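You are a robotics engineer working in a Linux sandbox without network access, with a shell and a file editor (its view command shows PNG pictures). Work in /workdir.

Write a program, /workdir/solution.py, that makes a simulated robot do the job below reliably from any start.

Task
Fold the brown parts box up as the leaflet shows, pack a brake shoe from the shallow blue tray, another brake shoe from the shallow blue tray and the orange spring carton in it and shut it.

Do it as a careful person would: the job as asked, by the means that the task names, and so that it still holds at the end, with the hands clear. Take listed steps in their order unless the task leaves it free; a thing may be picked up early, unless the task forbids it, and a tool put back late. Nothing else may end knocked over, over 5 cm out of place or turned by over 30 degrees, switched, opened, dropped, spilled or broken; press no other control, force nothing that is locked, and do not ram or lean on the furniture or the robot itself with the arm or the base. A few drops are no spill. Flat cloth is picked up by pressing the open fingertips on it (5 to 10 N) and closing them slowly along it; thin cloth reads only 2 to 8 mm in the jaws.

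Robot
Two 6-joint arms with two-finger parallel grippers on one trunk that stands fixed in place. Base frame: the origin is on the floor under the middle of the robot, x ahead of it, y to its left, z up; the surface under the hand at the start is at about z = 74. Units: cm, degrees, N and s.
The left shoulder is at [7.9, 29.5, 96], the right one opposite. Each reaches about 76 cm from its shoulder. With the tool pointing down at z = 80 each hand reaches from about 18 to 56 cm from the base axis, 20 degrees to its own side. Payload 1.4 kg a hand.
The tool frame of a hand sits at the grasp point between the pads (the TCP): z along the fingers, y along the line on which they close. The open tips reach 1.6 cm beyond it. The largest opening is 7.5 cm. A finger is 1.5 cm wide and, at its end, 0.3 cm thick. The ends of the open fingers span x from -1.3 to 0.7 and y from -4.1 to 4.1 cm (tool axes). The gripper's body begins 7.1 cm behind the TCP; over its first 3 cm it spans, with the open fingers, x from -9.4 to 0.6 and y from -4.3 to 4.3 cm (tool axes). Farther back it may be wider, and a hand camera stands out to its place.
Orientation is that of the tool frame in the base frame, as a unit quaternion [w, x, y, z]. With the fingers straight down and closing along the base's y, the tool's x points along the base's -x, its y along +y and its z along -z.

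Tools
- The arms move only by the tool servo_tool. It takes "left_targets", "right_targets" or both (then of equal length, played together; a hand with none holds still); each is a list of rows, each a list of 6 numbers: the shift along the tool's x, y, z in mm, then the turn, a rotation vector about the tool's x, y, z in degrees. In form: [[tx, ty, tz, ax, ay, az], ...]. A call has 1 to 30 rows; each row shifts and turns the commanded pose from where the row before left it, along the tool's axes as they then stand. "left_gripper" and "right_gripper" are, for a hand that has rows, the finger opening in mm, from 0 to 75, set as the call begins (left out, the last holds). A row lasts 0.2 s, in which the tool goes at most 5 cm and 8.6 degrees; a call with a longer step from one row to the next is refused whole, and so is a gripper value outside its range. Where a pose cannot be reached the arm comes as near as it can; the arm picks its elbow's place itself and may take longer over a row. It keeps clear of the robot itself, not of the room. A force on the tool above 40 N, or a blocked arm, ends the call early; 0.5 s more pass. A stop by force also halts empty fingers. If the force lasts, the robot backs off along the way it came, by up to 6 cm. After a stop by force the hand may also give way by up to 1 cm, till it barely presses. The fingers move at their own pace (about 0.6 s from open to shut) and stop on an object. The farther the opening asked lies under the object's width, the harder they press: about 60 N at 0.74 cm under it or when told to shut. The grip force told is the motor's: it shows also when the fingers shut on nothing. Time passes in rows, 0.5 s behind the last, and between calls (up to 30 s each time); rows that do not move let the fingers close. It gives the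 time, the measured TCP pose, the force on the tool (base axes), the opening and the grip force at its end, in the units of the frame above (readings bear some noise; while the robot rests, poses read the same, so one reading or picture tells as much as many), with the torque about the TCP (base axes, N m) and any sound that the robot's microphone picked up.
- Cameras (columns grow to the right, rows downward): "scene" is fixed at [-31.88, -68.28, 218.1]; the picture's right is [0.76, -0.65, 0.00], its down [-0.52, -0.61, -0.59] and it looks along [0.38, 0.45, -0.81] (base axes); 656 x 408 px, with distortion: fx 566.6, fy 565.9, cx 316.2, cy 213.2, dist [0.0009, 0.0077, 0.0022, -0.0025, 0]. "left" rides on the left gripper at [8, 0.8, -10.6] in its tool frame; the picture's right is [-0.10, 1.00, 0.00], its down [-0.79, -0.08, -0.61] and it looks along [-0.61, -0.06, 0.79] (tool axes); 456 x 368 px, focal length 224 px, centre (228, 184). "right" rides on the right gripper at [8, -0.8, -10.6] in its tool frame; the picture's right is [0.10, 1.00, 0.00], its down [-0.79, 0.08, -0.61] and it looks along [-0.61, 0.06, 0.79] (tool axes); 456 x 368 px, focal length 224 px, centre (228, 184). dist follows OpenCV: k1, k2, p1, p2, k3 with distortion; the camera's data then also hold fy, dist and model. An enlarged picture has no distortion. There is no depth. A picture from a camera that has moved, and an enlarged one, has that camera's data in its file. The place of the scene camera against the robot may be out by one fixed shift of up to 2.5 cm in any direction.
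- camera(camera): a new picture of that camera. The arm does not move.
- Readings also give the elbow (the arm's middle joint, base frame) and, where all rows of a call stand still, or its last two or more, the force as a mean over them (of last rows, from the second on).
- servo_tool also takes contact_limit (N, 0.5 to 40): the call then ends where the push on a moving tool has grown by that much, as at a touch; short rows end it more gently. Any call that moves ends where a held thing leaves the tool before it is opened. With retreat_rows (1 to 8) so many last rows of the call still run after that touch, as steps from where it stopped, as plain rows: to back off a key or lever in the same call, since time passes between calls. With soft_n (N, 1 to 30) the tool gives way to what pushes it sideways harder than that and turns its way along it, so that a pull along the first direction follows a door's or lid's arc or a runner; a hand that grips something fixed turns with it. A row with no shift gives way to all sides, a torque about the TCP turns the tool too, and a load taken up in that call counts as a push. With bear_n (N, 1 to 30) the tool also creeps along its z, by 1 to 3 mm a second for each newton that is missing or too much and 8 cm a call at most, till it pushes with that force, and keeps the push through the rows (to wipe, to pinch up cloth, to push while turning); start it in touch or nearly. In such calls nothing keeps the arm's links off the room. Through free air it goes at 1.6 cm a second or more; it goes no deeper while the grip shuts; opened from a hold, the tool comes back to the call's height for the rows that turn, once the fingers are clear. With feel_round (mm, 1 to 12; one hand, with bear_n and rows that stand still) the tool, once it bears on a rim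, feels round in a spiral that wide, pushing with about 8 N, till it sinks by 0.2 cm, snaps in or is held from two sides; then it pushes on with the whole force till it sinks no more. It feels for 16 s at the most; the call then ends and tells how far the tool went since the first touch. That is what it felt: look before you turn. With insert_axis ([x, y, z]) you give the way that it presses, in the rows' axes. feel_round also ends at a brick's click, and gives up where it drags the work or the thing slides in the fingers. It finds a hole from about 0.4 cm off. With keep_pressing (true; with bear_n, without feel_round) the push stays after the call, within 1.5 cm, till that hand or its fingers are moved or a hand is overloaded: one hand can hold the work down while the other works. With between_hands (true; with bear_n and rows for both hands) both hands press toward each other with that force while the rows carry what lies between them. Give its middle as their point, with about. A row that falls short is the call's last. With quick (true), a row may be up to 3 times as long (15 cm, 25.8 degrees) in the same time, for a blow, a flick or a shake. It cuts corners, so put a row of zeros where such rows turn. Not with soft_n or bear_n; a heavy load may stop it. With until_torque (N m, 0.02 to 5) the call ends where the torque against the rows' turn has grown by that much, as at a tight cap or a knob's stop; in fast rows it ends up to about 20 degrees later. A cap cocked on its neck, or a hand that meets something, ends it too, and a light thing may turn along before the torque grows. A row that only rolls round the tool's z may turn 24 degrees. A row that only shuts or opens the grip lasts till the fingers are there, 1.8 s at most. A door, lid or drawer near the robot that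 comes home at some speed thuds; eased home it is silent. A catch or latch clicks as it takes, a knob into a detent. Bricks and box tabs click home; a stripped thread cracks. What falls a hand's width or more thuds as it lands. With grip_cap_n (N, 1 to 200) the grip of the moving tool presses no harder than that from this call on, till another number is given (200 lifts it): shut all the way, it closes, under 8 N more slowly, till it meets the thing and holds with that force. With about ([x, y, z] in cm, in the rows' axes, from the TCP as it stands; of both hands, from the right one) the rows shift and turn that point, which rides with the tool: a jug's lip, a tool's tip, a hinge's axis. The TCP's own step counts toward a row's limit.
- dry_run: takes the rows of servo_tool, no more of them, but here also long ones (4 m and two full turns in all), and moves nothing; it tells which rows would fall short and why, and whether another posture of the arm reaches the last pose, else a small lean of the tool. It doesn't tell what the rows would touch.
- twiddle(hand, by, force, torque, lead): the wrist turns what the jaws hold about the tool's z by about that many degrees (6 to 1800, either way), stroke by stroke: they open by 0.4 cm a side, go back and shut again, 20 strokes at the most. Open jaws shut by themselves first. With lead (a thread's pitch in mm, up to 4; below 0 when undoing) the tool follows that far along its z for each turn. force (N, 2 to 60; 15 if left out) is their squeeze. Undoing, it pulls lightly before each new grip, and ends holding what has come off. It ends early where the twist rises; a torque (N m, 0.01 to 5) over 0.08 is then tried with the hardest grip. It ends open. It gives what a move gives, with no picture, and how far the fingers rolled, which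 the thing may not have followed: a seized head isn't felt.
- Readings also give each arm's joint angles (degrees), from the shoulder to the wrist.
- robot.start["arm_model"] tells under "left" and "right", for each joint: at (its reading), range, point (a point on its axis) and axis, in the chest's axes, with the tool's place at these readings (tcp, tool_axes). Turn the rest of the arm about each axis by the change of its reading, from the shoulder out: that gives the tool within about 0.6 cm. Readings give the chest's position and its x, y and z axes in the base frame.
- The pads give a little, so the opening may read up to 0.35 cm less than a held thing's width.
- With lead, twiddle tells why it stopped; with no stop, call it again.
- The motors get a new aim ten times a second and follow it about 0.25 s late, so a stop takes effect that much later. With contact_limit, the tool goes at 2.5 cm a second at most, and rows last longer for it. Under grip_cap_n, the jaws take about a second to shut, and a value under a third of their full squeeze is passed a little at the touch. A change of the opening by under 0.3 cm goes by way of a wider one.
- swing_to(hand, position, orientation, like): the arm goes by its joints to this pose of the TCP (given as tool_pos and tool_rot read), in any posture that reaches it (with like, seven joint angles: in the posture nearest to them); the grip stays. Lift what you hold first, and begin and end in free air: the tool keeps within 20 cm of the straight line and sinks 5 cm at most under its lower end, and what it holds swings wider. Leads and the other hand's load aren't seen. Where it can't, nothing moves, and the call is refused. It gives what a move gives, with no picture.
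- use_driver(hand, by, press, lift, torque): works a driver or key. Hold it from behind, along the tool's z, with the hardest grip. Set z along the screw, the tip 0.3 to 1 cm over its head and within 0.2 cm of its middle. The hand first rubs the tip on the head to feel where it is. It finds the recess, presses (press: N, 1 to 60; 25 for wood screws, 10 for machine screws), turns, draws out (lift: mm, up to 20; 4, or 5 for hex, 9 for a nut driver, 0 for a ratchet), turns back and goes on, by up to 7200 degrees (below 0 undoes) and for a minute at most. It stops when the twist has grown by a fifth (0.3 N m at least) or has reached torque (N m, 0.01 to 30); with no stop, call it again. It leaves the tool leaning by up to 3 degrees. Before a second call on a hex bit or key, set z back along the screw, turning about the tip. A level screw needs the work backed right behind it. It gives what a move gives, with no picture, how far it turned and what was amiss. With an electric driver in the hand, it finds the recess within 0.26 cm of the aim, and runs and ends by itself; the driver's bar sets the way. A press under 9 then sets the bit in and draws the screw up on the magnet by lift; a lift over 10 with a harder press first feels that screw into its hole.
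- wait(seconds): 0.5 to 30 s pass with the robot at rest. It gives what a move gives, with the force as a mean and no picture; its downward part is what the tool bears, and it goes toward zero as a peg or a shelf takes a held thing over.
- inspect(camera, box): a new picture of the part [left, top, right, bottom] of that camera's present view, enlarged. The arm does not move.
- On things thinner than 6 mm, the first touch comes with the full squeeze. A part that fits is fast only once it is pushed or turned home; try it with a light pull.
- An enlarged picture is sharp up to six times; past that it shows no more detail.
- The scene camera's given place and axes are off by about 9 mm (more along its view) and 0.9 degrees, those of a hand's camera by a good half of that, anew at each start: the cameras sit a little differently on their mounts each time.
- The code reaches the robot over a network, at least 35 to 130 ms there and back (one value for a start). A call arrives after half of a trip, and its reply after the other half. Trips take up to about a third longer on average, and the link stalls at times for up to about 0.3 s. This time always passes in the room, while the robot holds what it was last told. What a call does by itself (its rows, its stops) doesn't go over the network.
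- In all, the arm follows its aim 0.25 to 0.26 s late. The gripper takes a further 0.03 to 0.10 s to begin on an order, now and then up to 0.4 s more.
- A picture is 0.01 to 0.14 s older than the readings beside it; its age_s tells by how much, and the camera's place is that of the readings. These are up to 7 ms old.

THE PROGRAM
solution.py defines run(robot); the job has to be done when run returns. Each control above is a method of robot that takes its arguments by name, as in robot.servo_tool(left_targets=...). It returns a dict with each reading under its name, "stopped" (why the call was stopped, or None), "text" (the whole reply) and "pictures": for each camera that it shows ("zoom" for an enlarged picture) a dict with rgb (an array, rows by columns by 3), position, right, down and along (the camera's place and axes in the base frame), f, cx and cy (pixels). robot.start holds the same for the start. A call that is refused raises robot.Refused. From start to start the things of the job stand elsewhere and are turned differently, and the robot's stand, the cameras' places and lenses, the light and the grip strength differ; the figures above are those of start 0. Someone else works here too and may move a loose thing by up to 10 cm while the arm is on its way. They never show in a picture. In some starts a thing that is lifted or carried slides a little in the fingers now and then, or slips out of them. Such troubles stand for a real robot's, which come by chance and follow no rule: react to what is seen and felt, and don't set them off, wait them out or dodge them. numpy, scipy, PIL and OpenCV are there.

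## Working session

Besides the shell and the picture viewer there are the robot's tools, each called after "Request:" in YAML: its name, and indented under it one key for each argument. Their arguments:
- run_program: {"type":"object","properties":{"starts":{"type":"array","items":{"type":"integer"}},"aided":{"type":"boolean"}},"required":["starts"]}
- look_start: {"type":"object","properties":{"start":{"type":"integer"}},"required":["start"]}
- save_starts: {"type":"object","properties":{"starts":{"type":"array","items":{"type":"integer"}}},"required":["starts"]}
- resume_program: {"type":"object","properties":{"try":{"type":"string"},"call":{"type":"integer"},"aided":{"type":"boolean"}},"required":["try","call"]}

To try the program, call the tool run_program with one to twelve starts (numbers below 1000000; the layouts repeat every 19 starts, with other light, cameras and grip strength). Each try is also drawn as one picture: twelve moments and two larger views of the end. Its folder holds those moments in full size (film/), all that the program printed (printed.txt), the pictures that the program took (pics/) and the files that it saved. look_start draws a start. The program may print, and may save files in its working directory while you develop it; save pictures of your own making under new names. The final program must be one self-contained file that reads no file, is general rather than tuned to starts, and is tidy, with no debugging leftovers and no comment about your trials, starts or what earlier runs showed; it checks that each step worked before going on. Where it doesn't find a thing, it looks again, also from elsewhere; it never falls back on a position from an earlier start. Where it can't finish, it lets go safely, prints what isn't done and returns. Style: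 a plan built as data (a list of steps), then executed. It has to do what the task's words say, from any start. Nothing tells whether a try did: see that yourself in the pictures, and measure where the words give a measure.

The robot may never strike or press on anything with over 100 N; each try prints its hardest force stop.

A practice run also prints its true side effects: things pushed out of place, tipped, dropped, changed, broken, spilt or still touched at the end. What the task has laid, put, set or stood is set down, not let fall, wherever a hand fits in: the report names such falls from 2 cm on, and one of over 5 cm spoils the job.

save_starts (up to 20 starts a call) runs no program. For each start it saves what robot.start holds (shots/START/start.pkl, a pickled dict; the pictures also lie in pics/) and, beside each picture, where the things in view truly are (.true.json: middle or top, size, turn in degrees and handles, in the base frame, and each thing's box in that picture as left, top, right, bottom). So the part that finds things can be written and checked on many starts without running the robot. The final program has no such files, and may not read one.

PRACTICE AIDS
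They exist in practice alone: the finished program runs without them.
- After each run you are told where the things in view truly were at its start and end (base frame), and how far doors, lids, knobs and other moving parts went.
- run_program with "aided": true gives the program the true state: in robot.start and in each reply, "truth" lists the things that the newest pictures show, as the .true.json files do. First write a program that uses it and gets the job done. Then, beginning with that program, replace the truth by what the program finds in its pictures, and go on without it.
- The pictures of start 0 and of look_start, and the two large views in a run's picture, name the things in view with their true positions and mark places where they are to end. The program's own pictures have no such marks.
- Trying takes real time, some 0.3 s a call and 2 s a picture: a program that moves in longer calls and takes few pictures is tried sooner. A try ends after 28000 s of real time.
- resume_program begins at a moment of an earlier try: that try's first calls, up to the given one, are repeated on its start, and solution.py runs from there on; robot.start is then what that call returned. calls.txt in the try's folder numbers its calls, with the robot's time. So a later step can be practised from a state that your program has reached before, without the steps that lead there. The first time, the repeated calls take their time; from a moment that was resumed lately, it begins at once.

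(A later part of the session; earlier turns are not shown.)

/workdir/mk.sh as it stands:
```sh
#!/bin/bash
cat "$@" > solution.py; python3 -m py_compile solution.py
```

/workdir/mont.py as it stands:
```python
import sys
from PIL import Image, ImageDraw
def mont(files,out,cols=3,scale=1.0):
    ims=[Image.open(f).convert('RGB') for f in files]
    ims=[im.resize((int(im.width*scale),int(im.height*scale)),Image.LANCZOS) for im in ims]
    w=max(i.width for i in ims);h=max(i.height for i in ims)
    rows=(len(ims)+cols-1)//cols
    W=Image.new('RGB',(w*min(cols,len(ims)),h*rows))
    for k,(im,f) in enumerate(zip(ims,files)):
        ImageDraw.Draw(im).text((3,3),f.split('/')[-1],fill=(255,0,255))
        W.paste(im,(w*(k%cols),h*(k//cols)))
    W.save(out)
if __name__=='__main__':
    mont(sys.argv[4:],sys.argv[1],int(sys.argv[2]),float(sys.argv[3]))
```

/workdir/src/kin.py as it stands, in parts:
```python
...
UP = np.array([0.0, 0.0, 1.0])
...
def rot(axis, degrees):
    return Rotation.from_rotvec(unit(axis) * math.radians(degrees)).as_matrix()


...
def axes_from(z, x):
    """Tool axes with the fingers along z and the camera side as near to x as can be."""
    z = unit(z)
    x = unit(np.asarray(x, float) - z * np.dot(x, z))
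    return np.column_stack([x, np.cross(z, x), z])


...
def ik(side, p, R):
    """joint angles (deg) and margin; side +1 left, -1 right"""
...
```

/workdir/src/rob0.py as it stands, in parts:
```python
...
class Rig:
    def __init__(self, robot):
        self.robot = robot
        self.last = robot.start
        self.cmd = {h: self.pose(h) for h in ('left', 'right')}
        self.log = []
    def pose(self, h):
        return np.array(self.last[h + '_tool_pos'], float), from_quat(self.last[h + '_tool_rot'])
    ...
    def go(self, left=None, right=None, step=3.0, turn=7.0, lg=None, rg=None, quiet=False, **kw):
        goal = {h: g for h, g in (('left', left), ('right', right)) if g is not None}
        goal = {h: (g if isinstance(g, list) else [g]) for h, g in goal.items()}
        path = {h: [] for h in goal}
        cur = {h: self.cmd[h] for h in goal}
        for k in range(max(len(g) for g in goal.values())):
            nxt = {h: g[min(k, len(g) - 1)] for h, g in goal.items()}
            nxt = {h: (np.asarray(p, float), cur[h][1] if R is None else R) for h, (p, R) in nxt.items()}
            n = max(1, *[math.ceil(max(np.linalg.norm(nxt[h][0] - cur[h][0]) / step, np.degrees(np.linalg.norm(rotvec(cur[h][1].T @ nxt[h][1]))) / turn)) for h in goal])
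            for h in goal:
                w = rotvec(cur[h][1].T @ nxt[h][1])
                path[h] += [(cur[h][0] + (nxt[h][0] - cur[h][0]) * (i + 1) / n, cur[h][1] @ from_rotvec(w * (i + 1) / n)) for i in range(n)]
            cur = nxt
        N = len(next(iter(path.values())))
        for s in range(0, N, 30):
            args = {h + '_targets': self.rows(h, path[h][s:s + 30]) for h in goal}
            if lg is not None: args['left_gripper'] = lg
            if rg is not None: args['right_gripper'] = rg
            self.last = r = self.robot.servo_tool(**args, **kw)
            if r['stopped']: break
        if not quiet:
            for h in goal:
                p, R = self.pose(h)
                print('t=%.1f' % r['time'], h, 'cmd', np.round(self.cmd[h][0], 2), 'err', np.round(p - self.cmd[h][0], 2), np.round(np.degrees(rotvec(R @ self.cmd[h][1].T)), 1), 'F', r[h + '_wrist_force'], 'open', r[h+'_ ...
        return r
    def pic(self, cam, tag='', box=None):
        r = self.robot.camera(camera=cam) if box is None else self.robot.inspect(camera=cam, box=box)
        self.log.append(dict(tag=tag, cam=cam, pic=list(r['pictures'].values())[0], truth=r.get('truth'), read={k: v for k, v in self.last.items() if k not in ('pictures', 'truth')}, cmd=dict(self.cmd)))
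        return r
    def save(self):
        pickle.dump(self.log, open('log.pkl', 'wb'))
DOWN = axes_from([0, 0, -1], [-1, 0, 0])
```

View /workdir/v/a.png

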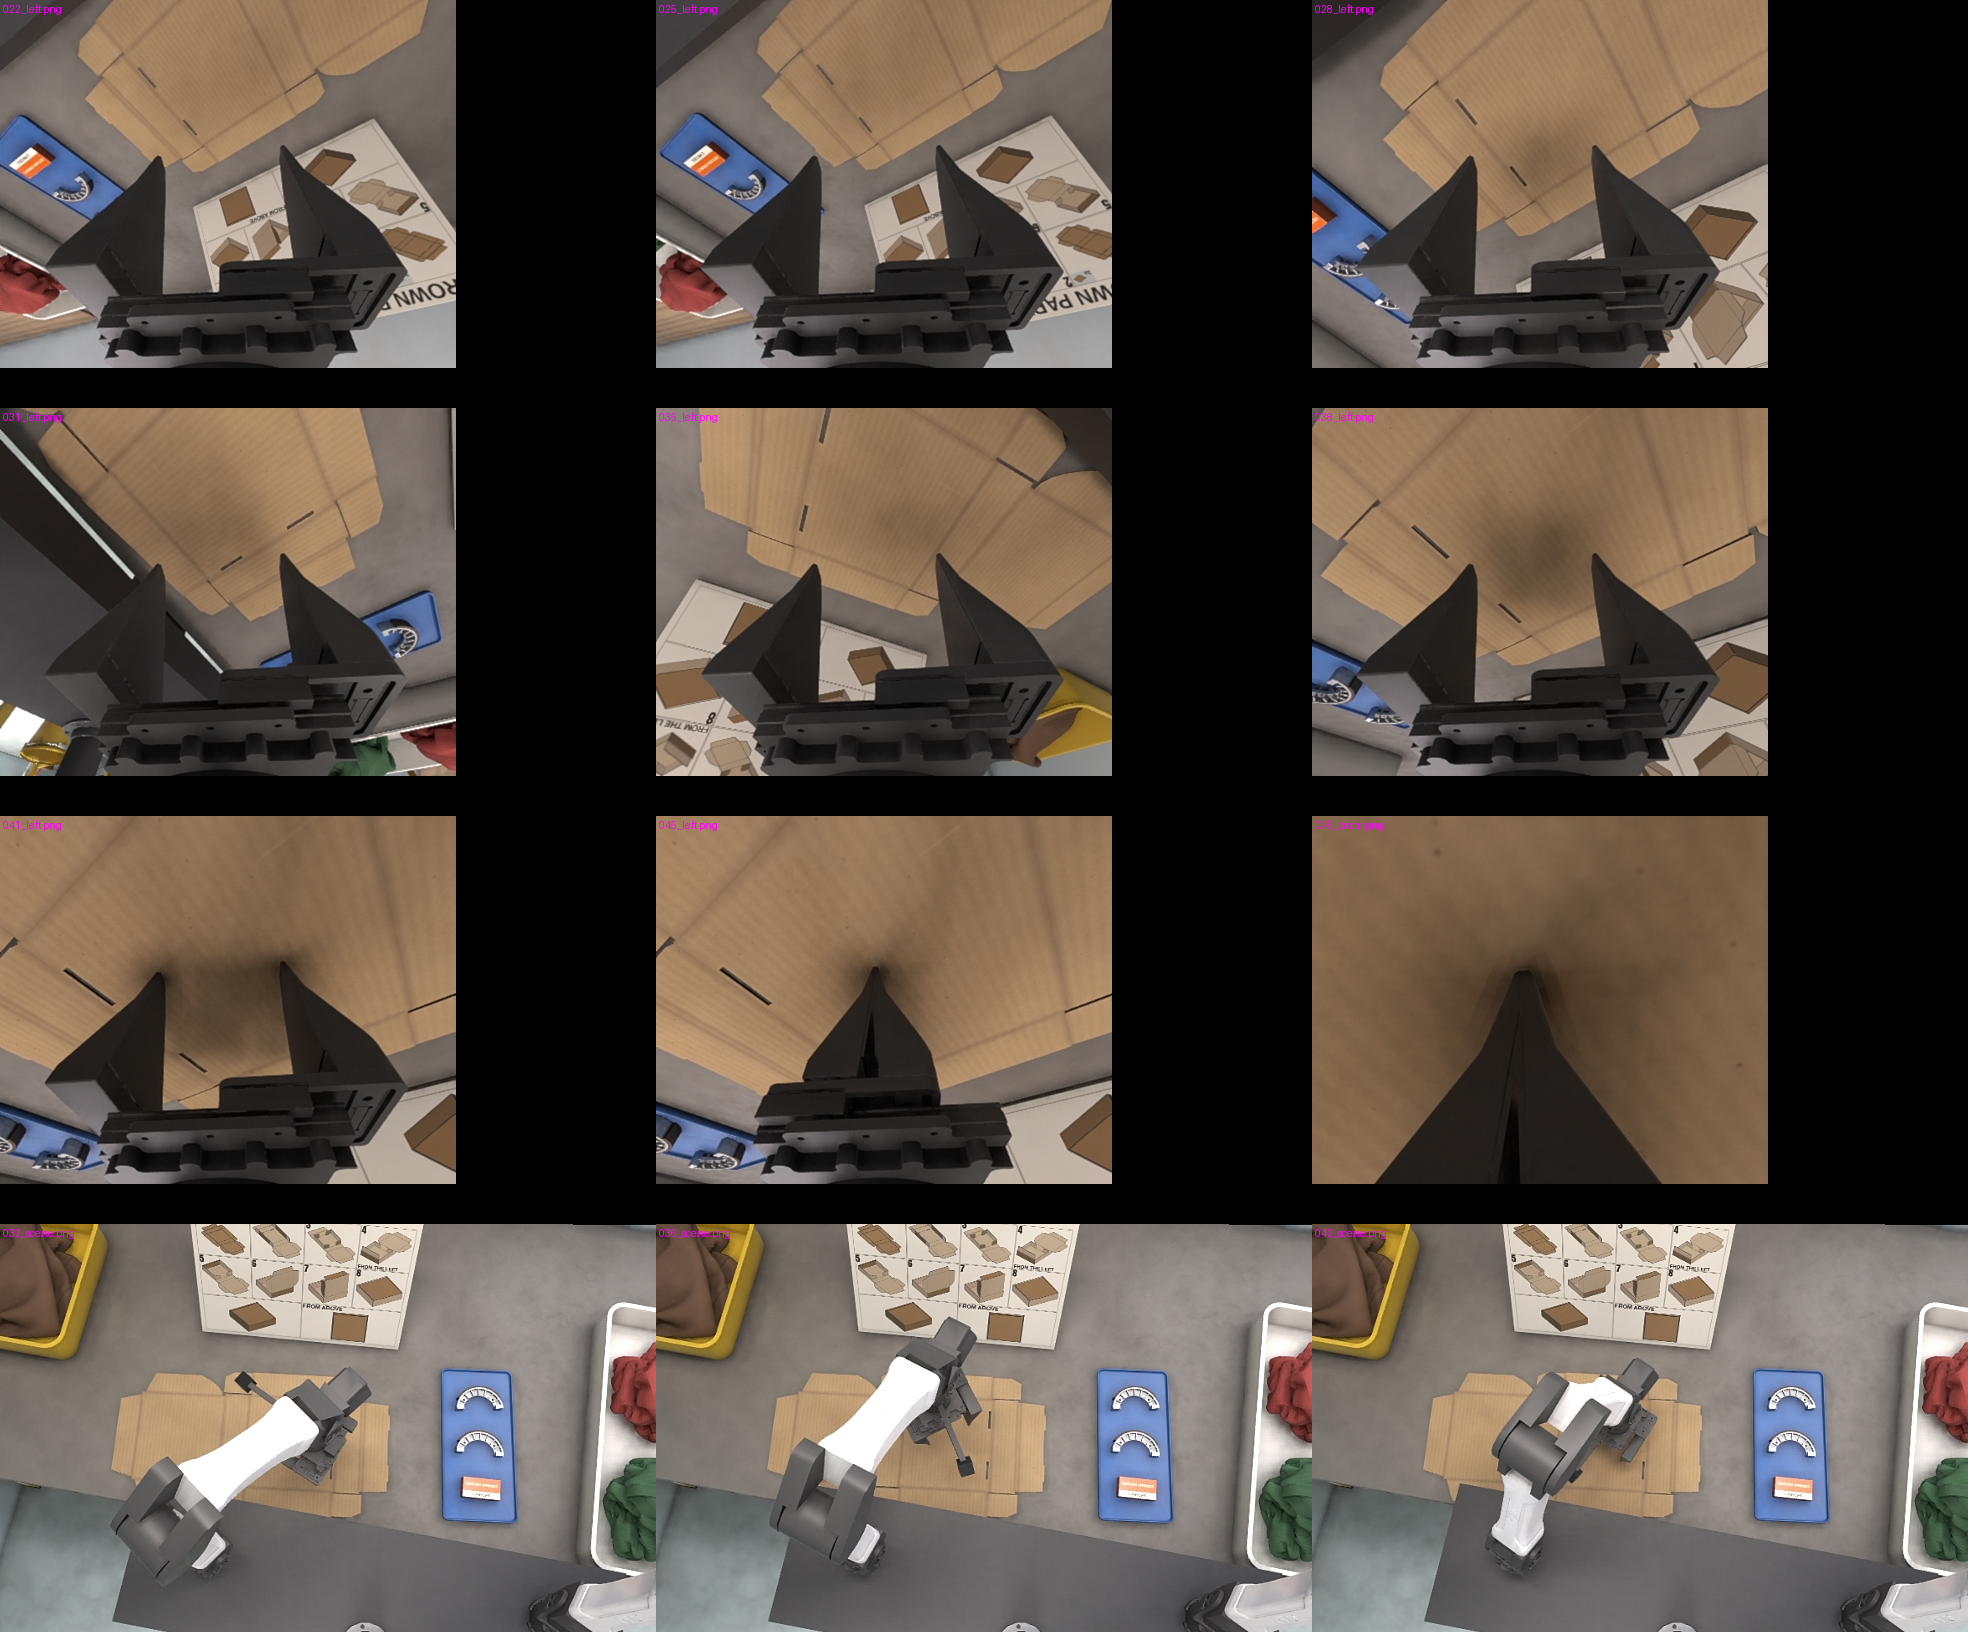

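```bash
cd /workdir; python3 - <<'E'
s=open('src/rob0.py').read()
s=s.replace("""            if r['stopped']: break
""","""            short = [k + ': ' + v for k, v in r.items() if 'out of reach' in k]
            if r['stopped'] or short:
                print('   STOP', r['stopped'], short)
                for h in goal: self.cmd[h] = self.pose(h)
                break
""")
s=s.replace("""        N = len(next""","""        for h in goal:
            m = min((ik(1 if h == 'left' else -1, p, R) for p, R in path[h]), key=lambda t: t[1])
            if m[1] < 0: print('   IK margin', h, np.round(m[0]), m[1])
        N = len(next""")
s=s.replace("'stop', r['stopped'], r.get('sound'))","{k:v for k,v in r.items() if k not in KNOWN and not k.startswith(('left_','right_','chest','left joints','right joints'))} or '')\n            self.state()")
s=s.replace("    def pic(","""    def things(self):
        return {t['name'].replace('brown parts box ', ''): t for t in self.last.get('truth') or []}
    def state(self):
        T = self.things()
        b = T.get('brown parts box')
        if b: print('        box', b['centre'], b['yaw'], b['tilt'], {k: t['now'] for k, t in T.items() if abs(t.get('now', 0)) > 0.5})
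    def frame(self):
        T = self.things()
        b = T['brown parts box']
        yaw = b['yaw']
        if 'left side' in T and 'right side' in T:
            d = np.array(T['right side']['pivot']) - T['left side']['pivot']; yaw = math.degrees(math.atan2(d[1], d[0]))
        self.o = np.array([*b['centre'][:2], 74.0]); self.B = rot(UP, yaw)
    def W(self, u, v, w):
        return self.o + self.B @ np.array([u, v, w], float)
    def tip(self, uvw, z, x, at=(0, 0, 1.6)):
        R = self.B @ axes_from(z, x)
        return (self.W(*uvw) - R @ np.array(at, float), R)
    def pic(""")
s+="KNOWN=('stopped','time','text','truth','pictures')\n"
open('src/rob0.py','w').write(s)
E
cat > exp/e2.py <<'E'
def run(robot):
    g=Rig(robot); g.frame()
    zr=[0.1,0.6,-0.8]; xr=[0,-1,0]
    zr=[0.15,0.6,-0.8]; xr=[-1,0,0]
    zl=[0,0,-1]; xl=[-1,0,0]; at=(0.7,0,1.6)
    g.go(left=g.tip([16.5,5,10],zl,xl,at),right=([30,-20,96],DOWN),lg=0,rg=0)
    g.go(right=g.tip([2,-5,12],zr,xr))
    g.go(right=g.tip([2,-5,2],zr,xr),left=g.tip([16.5,5,2],zl,xl,at))
    for w in [1.0,0.6,0.3,0,-0.3,-0.6]:
        g.go(right=g.tip([2,-5,w],zr,xr),left=g.tip([16.5,5,w],zl,xl,at))
    for w in [-1,-1.5]:
        g.go(right=g.tip([2,-5,w],zr,xr))
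    g.pic('scene'); g.pic('left'); g.pic('right')
    g.go(left=g.tip([16.5,5,0],zl,xl,at))
    for u in [15.5,15,14.6,14.2]:
        g.go(left=g.tip([u,5,0],zl,xl,at),step=0.3)
    g.pic('left')
    for a in [5,10,20,30,45,60,75,90]:
        r=4.5 if a<30 else 4
        g.go(left=g.tip([9.65+r*math.cos(math.radians(a)),5,r*math.sin(math.radians(a))],zl,xl,at),step=0.5)
    g.pic('left'); g.pic('right')
    g.go(left=g.tip([16,5,4],zl,xl,at),step=1)
    for i in range(3):
        g.last=robot.wait(seconds=3); g.state()
    g.pic('left')
    g.save()
E
./mk.sh src/kin.py src/rob0.py exp/e2.py
```

```text
(no output)
```

Request:
run_program:
  starts: [7]
  aided: true

```text
start 7: the program ran to its end; ended at 42 s after 35 calls; force stops 0; side effects: kit box is still touched; picture: runs/004_start7/film.png
truly, at the start (base frame, cm): brown parts box middle [30.8, 20.2, 74.1], turned 7.0 degrees; brake shoe middle [37.7, -17.6, 75.4], turned -86.0 degrees; brown parts box inside top [30.8, 20.4, 74.3], turned 7.0 degrees; brake shoe middle [47.1, -16.2, 75.4], turned -79.0 degrees; orange spring carton middle [28.4, -18.9, 75.4], turned -86.0 degrees; green t-shirt middle [30.5, -53.3, 79.3], its own corners (two of the hem, then the upper outer ends) [[37.1, -52.4, 74.6], [35.9, -49.8, 74.5], [39.2, -53.5, 74.5], [32.7, -42.7, 79.8]], the middle of its top edge [27.3, -49.6, 84.7], 11% lying open; large white tub middle [43.5, -54.0, 78.2], turned -90.0 degrees; brown parts box front wall middle [32.4, 8.6, 74.1], turned to -0.0 degrees (shut 90.0, open 0.0); brown parts box right side middle [43.0, 21.8, 74.1], turned to 0.0 degrees (shut 90.0, open 0.0); brown parts box right front ear middle [44.5, 10.2, 74.1], turned to -0.0 degrees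 (shut 90.0, open 0.0); brown parts box wall top middle [32.8, 5.7, 74.1], turned to -0.0 degrees (shut 90.0, open 0.0); brown parts box inner wall middle [33.1, 2.9, 74.1], turned to -0.0 degrees (shut 90.0, open 0.0); red t-shirt middle [54.3, -53.4, 79.3], its own corners (two of the hem, then the upper outer ends) [[53.4, -46.9, 74.6], [50.8, -48.1, 74.5], [54.5, -44.8, 74.5], [43.7, -51.3, 79.8]], the middle of its top edge [50.6, -56.7, 84.7], 11% lying open; brown parts box back wall middle [29.3, 31.9, 74.1], turned to -0.0 degrees (shut 90.0, open 0.0); brown parts box left side middle [18.7, 18.6, 74.1], turned to 0.0 degrees (shut 90.0, open 0.0); brown parts box right back ear middle [41.4, 33.4, 74.1], turned to 0.0 degrees (shut 90.0, open 0.0)
truly, at the end (base frame, cm): brown parts box middle [31.1, 21.4, 74.1], turned 8.0 degrees; brown parts box inside top [31.1, 21.5, 74.3], turned 8.0 degrees; brake shoe middle [47.1, -16.2, 75.4], turned -79.0 degrees; brown parts box front wall middle [32.8, 9.8, 74.2], turned to 0.0 degrees (shut 90.0, open 0.0); brown parts box right side middle [43.2, 23.1, 74.2], turned to 1.3 degrees (shut 90.0, open 0.0); brown parts box wall top middle [33.2, 6.9, 74.2], turned to -0.0 degrees (shut 90.0, open 0.0); brown parts box right back ear middle [41.5, 34.7, 74.2], turned to 0.0 degrees (shut 90.0, open 0.0); brown parts box right front ear middle [44.9, 11.5, 74.2], turned to 0.0 degrees (shut 90.0, open 0.0); brown parts box inner wall middle [33.6, 4.1, 74.2], turned to -0.0 degrees (shut 90.0, open 0.0); brown parts box left front ear middle [20.7, 8.0, 74.2], turned to 0.0 degrees (shut 90.0, open 0.0); box leaflet middle [62.8, 23.5, 87.3], turned -85.0 degrees; brown parts box left side middle [19.0, 19.6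, 74.2], turned to 0.0 degrees (shut 90.0, open 0.0); brown parts box back wall middle [29.4, 33.0, 74.1], turned to 0.0 degrees (shut 90.0, open 0.0); brown parts box right lid wing middle [38.8, 46.0, 74.2], turned to 0.0 degrees (shut 90.0, open 0.0); brown parts box left back ear middle [17.4, 31.2, 74.2], turned to 0.0 degrees (shut 90.0, open 0.0); brown parts box lid middle [27.8, 44.1, 74.1], turned to -0.0 degrees (shut 90.0, open 0.0)
truly, parts that move: brown parts box front wall turns from 90 (shut) to 0 (open) degrees: -0 at the start, -0 to -0 on the way, 0 at the end; brown parts box right side turns from 90 (shut) to 0 (open) degrees: 0 at the start, 0 to 1.5 on the way, 1.3 at the end; brown parts box right front ear turns from 90 (shut) to 0 (open) degrees: -0 at the start, -0 to -0 on the way, 0 at the end; brown parts box wall top turns from 90 (shut) to 0 (open) degrees: -0 at the start, -0 to -0 on the way, -0 at the end; brown parts box inner wall turns from 90 (shut) to 0 (open) degrees: -0 at the start, -0 to -0 on the way, -0 at the end; brown parts box back wall turns from 90 (shut) to 0 (open) degrees: -0 at the start, -0 to -0 on the way, 0 at the end; brown parts box left side turns from 90 (shut) to 0 (open) degrees: 0 at the start, 0 to 0 on the way, 0 at the end; brown parts box right back ear turns from 90 (shut) to 0 (open) degrees: 0 at the start, 0 to 0 on the way, 0 at the end
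4.1 right cmd [33.32 14.53 73.77] err [0.48 1.16 2.72] [ 3.5 -1.   0.8] F [-2.5, -3.5, 7.2] open 0.0 
        box [31.1, 21.3, 74.1] 8.0 0 {}
t=15.3 left cmd [47.21 27.39 75.6 ] err [ 0.12 -0.02  0.26] [ 0.1 -0.2 -0. ] F [-2.1, 0.3, 0.7] open 0.0 
        box [31.1, 21.3, 74.1] 8.0 0 {}
t=16.7 left cmd [46.21 27.26 75.6 ] err [0.75 0.04 0.04] [-0.  -1.5 -0. ] F [2.7, 0.2, 0.8] open 0.0 
        box [31.1, 21.3, 74.1] 8.0 0 {}
t=17.8 left cmd [45.72 27.2  75.6 ] err [0.67 0.07 0.05] [ 0.1 -1.3 -0.1] F [4.7, -0.5, -0.4] open 0.0 
        box [31.1, 21.3, 74.1] 8.0 0 {}
t=18.8 left cmd [45.32 27.14 75.6 ] err [0.61 0.08 0.06] [ 0.1 -1.3 -0.1] F [6.4, 1.2, -1.7] open 0.0 
        box [31.1, 21.3, 74.1] 8.0 0 {}
t=19.8 left cmd [44.93 27.09 75.6 ] err [0.71 0.17 0.03] [-0.  -1.5 -0. ] F [3.2, 0.3, -0.4] open 0.0 
        box [31.1, 21.3, 74.1] 8.0 0 {}
t=20.8 left cmd [44.86 27.08 75.99] err [ 0.74  0.26 -0.2 ] [ 0.1 -1.4 -0. ] F [5.1, 0.6, -1.8] open 0.0 
        box [31.1, 21.3, 74.1] 8.0 0 {'right side': 1.1}
t=21.6 left cmd [44.81 27.08 76.38] err [ 0.75  0.16 -0.34] [ 0.1 -1.4 -0. ] F [2.8, 0.2, -1.6] open 0.0 
        box [31.1, 21.3, 74.1] 8.0 0 {'right side': 1.5}
t=22.7 left cmd [44.61 27.05 77.14] err [ 0.07  0.25 -0.32] [ 0.2  0.1 -0. ] F [2.3, 0.0, -0.9] open 0.0 
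        box [31.1, 21.3, 74.1] 8.0 0 {'right side': 1.4}
t=23.7 left cmd [43.85 26.95 77.6 ] err [-0.02  0.2  -0.26] [ 0.2  0.4 -0. ] F [1.5, 0.2, -0.7] open 0.0 
        box [31.1, 21.3, 74.1] 8.0 0 {'right side': 1.4}
t=24.9 left cmd [43.22 26.87 78.43] err [ 0.13  0.19 -0.24] [ 0.1  0.  -0. ] F [1.1, 0.4, -0.8] open 0.0 
        box [31.1, 21.4, 74.1] 8.0 0 {'right side': 1.4}
t=26.2 left cmd [42.4  26.76 79.06] err [ 0.06  0.2  -0.16] [ 0.1  0.1 -0. ] F [1.6, 0.1, -0.3] open 0.0 
        box [31.1, 21.4, 74.1] 8.0 0 {'right side': 1.4}
t=27.4 left cmd [41.44 26.64 79.46] err [-0.    0.17 -0.19] [ 0.1  0.4 -0. ] F [5.4, -1.3, -1.8] open 0.0 
        box [31.1, 21.4, 74.1] 8.0 0 {'right side': 1.4}
t=28.7 left cmd [40.41 26.5  79.6 ] err [-0.03  0.14 -0.15] [ 0.2  0.5 -0. ] F [1.0, 0.4, 0.4] open 0.0 
        box [31.1, 21.4, 74.1] 8.0 0 {'right side': 1.4}
t=31.0 left cmd [46.71 27.33 79.6 ] err [-0.03 -0.17  0.18] [ 0.1 -0.3 -0. ] F [-2.2, -0.3, -0.3] open 0.0 
        box [31.1, 21.4, 74.1] 8.0 0 {'right side': 1.4}
        box [31.1, 21.4, 74.1] 8.0 0 {'right side': 1.4}
        box [31.1, 21.4, 74.1] 8.0 0 {'right side': 1.3}
        box [31.1, 21.4, 74.1] 8.0 0 {'right side': 1.3}
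```

```bash
cd /workdir; R=$(ls -d runs/* | tail -1); cat $R/printed.txt;  python3 mont.py v/a.png 3 1 $(ls $R/pics/*.png | tail -n +4)
```

```text
t=2.9 left cmd [47.21 27.39 85.6 ] err [-0.07 -0.15  0.05] [ 0.1  0.  -0. ] F [-6.7, 0.4, -0.5] open 0.0 
t=2.9 right cmd [ 30. -20.  96.] err [-0.1  -0.01 -0.01] [ 0.7 -0.   0.1] F [0.3, 0.1, -0.3] open 0.0 
        box [30.8, 20.2, 74.1] 7.0 0 {}
t=5.9 right cmd [33.32 14.53 87.27] err [ 0.1  -0.34  0.13] [-0.3 -0.1  0.1] F [-3.7, -4.3, 0.6] open 0.0 
        box [30.8, 20.2, 74.1] 7.0 0 {}
t=7.4 left cmd [47.21 27.39 77.6 ] err [ 0.41 -0.07  0.44] [ 0.  -0.3 -0. ] F [4.2, 0.4, 0.1] open 0.0 
t=7.4 right cmd [33.32 14.53 77.27] err [0.1  0.09 0.25] [-0.  -0.3  0. ] F [0.2, -0.1, 1.3] open 0.0 
        box [30.8, 20.2, 74.1] 7.0 0 {}
t=8.2 left cmd [47.21 27.39 76.6 ] err [ 0.28 -0.02  0.24] [ 0.1 -0.2  0.1] F [0.4, 0.8, 1.0] open 0.0 
t=8.2 right cmd [33.32 14.53 76.27] err [0.22 0.03 0.38] [-0.  -0.4 -0. ] F [1.0, 0.7, 3.0] open 0.0 
        box [30.9, 20.2, 74.1] 8.0 0 {}
t=9.0 left cmd [47.21 27.39 76.2 ] err [ 0.33 -0.01  0.32] [ 0.  -0.3  0.1] F [-0.3, -0.5, 0.5] open 0.0 
t=9.0 right cmd [33.32 14.53 75.87] err [0.14 0.18 0.8 ] [ 0.4 -0.4  0.1] F [0.1, -0.5, 1.7] open 0.0 
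        box [30.9, 20.3, 74.2] 8.0 0 {}
t=9.9 left cmd [47.21 27.39 75.9 ] err [ 0.27 -0.02  0.33] [ 0.  -0.3  0.1] F [-0.3, -0.2, 0.8] open 0.0 
t=9.9 right cmd [33.32 14.53 75.57] err [0.2  0.33 1.11] [ 0.8 -0.6  0.2] F [0.0, -0.5, 2.5] open 0.0 
        box [30.9, 20.5, 74.1] 8.0 0 {}
t=10.7 left cmd [47.21 27.39 75.6 ] err [ 0.26 -0.07  0.43] [ 0.  -0.5 -0. ] F [0.9, -0.7, 2.1] open 0.0 
t=10.7 right cmd [33.32 14.53 75.27] err [0.26 0.45 1.35] [ 1.2 -0.6  0.3] F [-3.2, -4.2, 3.9] open 0.0 
        box [30.9, 20.6, 74.1] 8.0 0 {}
t=11.6 left cmd [47.21 27.39 75.3 ] err [ 0.24 -0.03  0.53] [ 0.  -0.3  0.1] F [-0.8, 0.2, 0.9] open 0.0 
t=11.6 right cmd [33.32 14.53 74.97] err [0.28 0.6  1.65] [ 1.7 -0.7  0.3] F [-1.4, -3.8, 6.8] open 0.0 
        box [31.0, 20.7, 74.1] 8.0 0 {}
t=12.4 left cmd [47.21 27.39 75.  ] err [ 0.24 -0.03  0.8 ] [ 0.  -0.5  0.1] F [-1.2, -0.7, 2.3] open 0.0 
t=12.4 right cmd [33.32 14.53 74.67] err [0.32 0.73 1.93] [ 2.2 -0.8  0.6] F [-1.4, -3.0, 5.3] open 0.0 
        box [31.0, 20.9, 74.1] 8.0 0 {}
t=13.2 right cmd [33.32 14.53 74.27] err [0.43 0.99 2.26] [ 2.8 -0.9  0.7] F [-3.4, -4.9, 6.7] open 0.0 
        box [31.0, 21.1, 74.1] 8.0 0 {}
t=14.1 right cmd [33.32 14.53 73.77] err [0.48 1.16 2.72] [ 3.5 -1.   0.8] F [-2.5, -3.5, 7.2] open 0.0 
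        box [31.1, 21.3, 74.1] 8.0 0 {}
t=15.3 left cmd [47.21 27.39 75.6 ] err [ 0.12 -0.02  0.26] [ 0.1 -0.2 -0. ] F [-2.1, 0.3, 0.7] open 0.0 
        box [31.1, 21.3, 74.1] 8.0 0 {}
t=16.7 left cmd [46.21 27.26 75.6 ] err [0.75 0.04 0.04] [-0.  -1.5 -0. ] F [2.7, 0.2, 0.8] open 0.0 
        box [31.1, 21.3, 74.1] 8.0 0 {}
t=17.8 left cmd [45.72 27.2  75.6 ] err [0.67 0.07 0.05] [ 0.1 -1.3 -0.1] F [4.7, -0.5, -0.4] open 0.0 
        box [31.1, 21.3, 74.1] 8.0 0 {}
t=18.8 left cmd [45.32 27.14 75.6 ] err [0.61 0.08 0.06] [ 0.1 -1.3 -0.1] F [6.4, 1.2, -1.7] open 0.0 
        box [31.1, 21.3, 74.1] 8.0 0 {}
t=19.8 left cmd [44.93 27.09 75.6 ] err [0.71 0.17 0.03] [-0.  -1.5 -0. ] F [3.2, 0.3, -0.4] open 0.0 
        box [31.1, 21.3, 74.1] 8.0 0 {}
t=20.8 left cmd [44.86 27.08 75.99] err [ 0.74  0.26 -0.2 ] [ 0.1 -1.4 -0. ] F [5.1, 0.6, -1.8] open 0.0 
        box [31.1, 21.3, 74.1] 8.0 0 {'right side': 1.1}
t=21.6 left cmd [44.81 27.08 76.38] err [ 0.75  0.16 -0.34] [ 0.1 -1.4 -0. ] F [2.8, 0.2, -1.6] open 0.0 
        box [31.1, 21.3, 74.1] 8.0 0 {'right side': 1.5}
t=22.7 left cmd [44.61 27.05 77.14] err [ 0.07  0.25 -0.32] [ 0.2  0.1 -0. ] F [2.3, 0.0, -0.9] open 0.0 
        box [31.1, 21.3, 74.1] 8.0 0 {'right side': 1.4}
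t=23.7 left cmd [43.85 26.95 77.6 ] err [-0.02  0.2  -0.26] [ 0.2  0.4 -0. ] F [1.5, 0.2, -0.7] open 0.0 
        box [31.1, 21.3, 74.1] 8.0 0 {'right side': 1.4}
t=24.9 left cmd [43.22 26.87 78.43] err [ 0.13  0.19 -0.24] [ 0.1  0.  -0. ] F [1.1, 0.4, -0.8] open 0.0 
        box [31.1, 21.4, 74.1] 8.0 0 {'right side': 1.4}
t=26.2 left cmd [42.4  26.76 79.06] err [ 0.06  0.2  -0.16] [ 0.1  0.1 -0. ] F [1.6, 0.1, -0.3] open 0.0 
        box [31.1, 21.4, 74.1] 8.0 0 {'right side': 1.4}
t=27.4 left cmd [41.44 26.64 79.46] err [-0.    0.17 -0.19] [ 0.1  0.4 -0. ] F [5.4, -1.3, -1.8] open 0.0 
        box [31.1, 21.4, 74.1] 8.0 0 {'right side': 1.4}
t=28.7 left cmd [40.41 26.5  79.6 ] err [-0.03  0.14 -0.15] [ 0.2  0.5 -0. ] F [1.0, 0.4, 0.4] open 0.0 
        box [31.1, 21.4, 74.1] 8.0 0 {'right side': 1.4}
t=31.0 left cmd [46.71 27.33 79.6 ] err [-0.03 -0.17  0.18] [ 0.1 -0.3 -0. ] F [-2.2, -0.3, -0.3] open 0.0 
        box [31.1, 21.4, 74.1] 8.0 0 {'right side': 1.4}
        box [31.1, 21.4, 74.1] 8.0 0 {'right side': 1.4}
        box [31.1, 21.4, 74.1] 8.0 0 {'right side': 1.3}
        box [31.1, 21.4, 74.1] 8.0 0 {'right side': 1.3}
```

View /workdir/v/a.png

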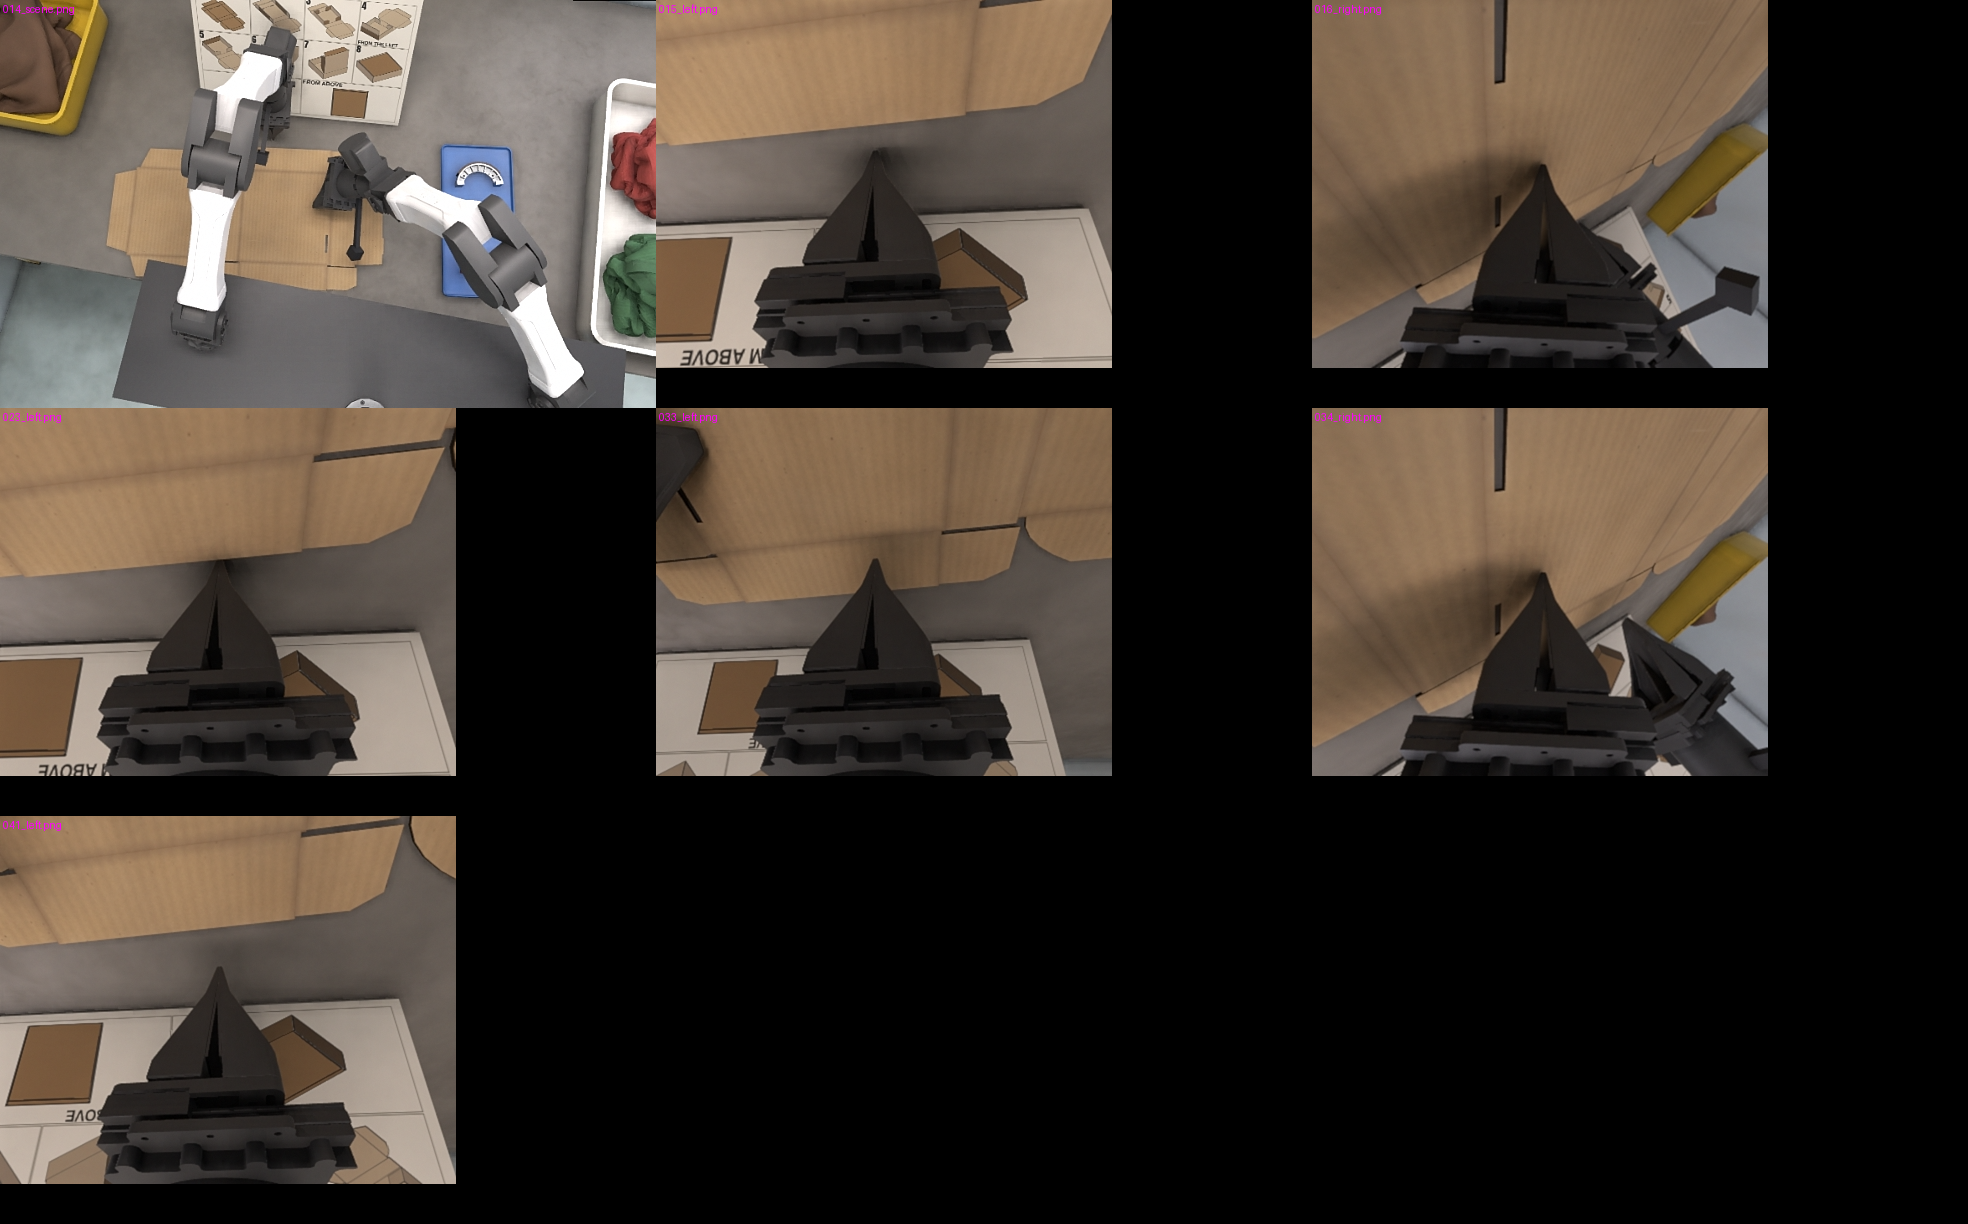

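```bash
cd /workdir; python3 - <<'E'
s=open('src/rob0.py').read()
s=s.replace("""            short = [""","""            self.moves.append(dict(cmd=dict(self.cmd), hands=list(goal), read={k: v for k, v in r.items() if k not in ('pictures',)}))
            short = [""")
s=s.replace("self.log = []","self.log = []; self.moves = []")
s=s.replace("pickle.dump(self.log, open('log.pkl', 'wb'))","pickle.dump(self.log, open('log.pkl', 'wb')); pickle.dump(self.moves, open('moves.pkl', 'wb')); print(' ' * 3000)")
open('src/rob0.py','w').write(s)
E
cat > exp/e3.py <<'E'
def run(robot):
    g=Rig(robot); g.frame()
    park={'left':([14,58,98],rot(UP,70)@DOWN),'right':([30,-38,98],DOWN)}
    g.go(**park)
    g.pic('scene')
    if abs(g.o[0]-30.8)<0.1:
        g.pic('scene',box=[100,130,400,310])
        for y in (140,190,240):
            g.pic('scene',box=[100,y,210,y+68])
    rng=np.random.default_rng(int(g.o[0]*10))
    for h,s in (('left',1),('right',-1)):
        n=0
        while n<22:
            p=g.W(rng.uniform(-8,8),rng.uniform(-14,25 if s>0 else 5),rng.uniform(7,24))
            if p[0]<27: continue
            az=math.degrees(math.atan2(p[1]-30*s,p[0]-6))
            R=rot(UP,az)@rot([0,1,0],-rng.uniform(-15,50))@rot([1,0,0],rng.uniform(-35,35))@rot(UP,rng.uniform(-110,110))@DOWN
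            q,m=ik(s,p,R)
            pts=[p+R@np.array(x) for x in ([-9.4,7,-7],[-9.4,-7,-7],[9,0,-11],[-4.4,0,-24],[0,7,-7],[0,-7,-7])]
            if m<8 or min(x[2] for x in pts)<79 or min(x[0] for x in pts)<19 or max((x-g.o)@g.B[:,0] for x in pts)>20: continue
            n+=1
            g.go(**{h:(p,R)},quiet=True)
            g.pic(h)
        g.go(**{h:([30,20*s,97],DOWN)})
        g.go(**{h:park[h]})
        g.pic(h,box=[130,110,330,270],tag='open')
        g.go(**{h:[park[h]]*3},**{h[0]+'g':0})
        g.pic(h,box=[130,110,330,270],tag='shut')
    g.save()
E
./mk.sh src/kin.py src/rob0.py exp/e3.py
```

```text
(no output)
```

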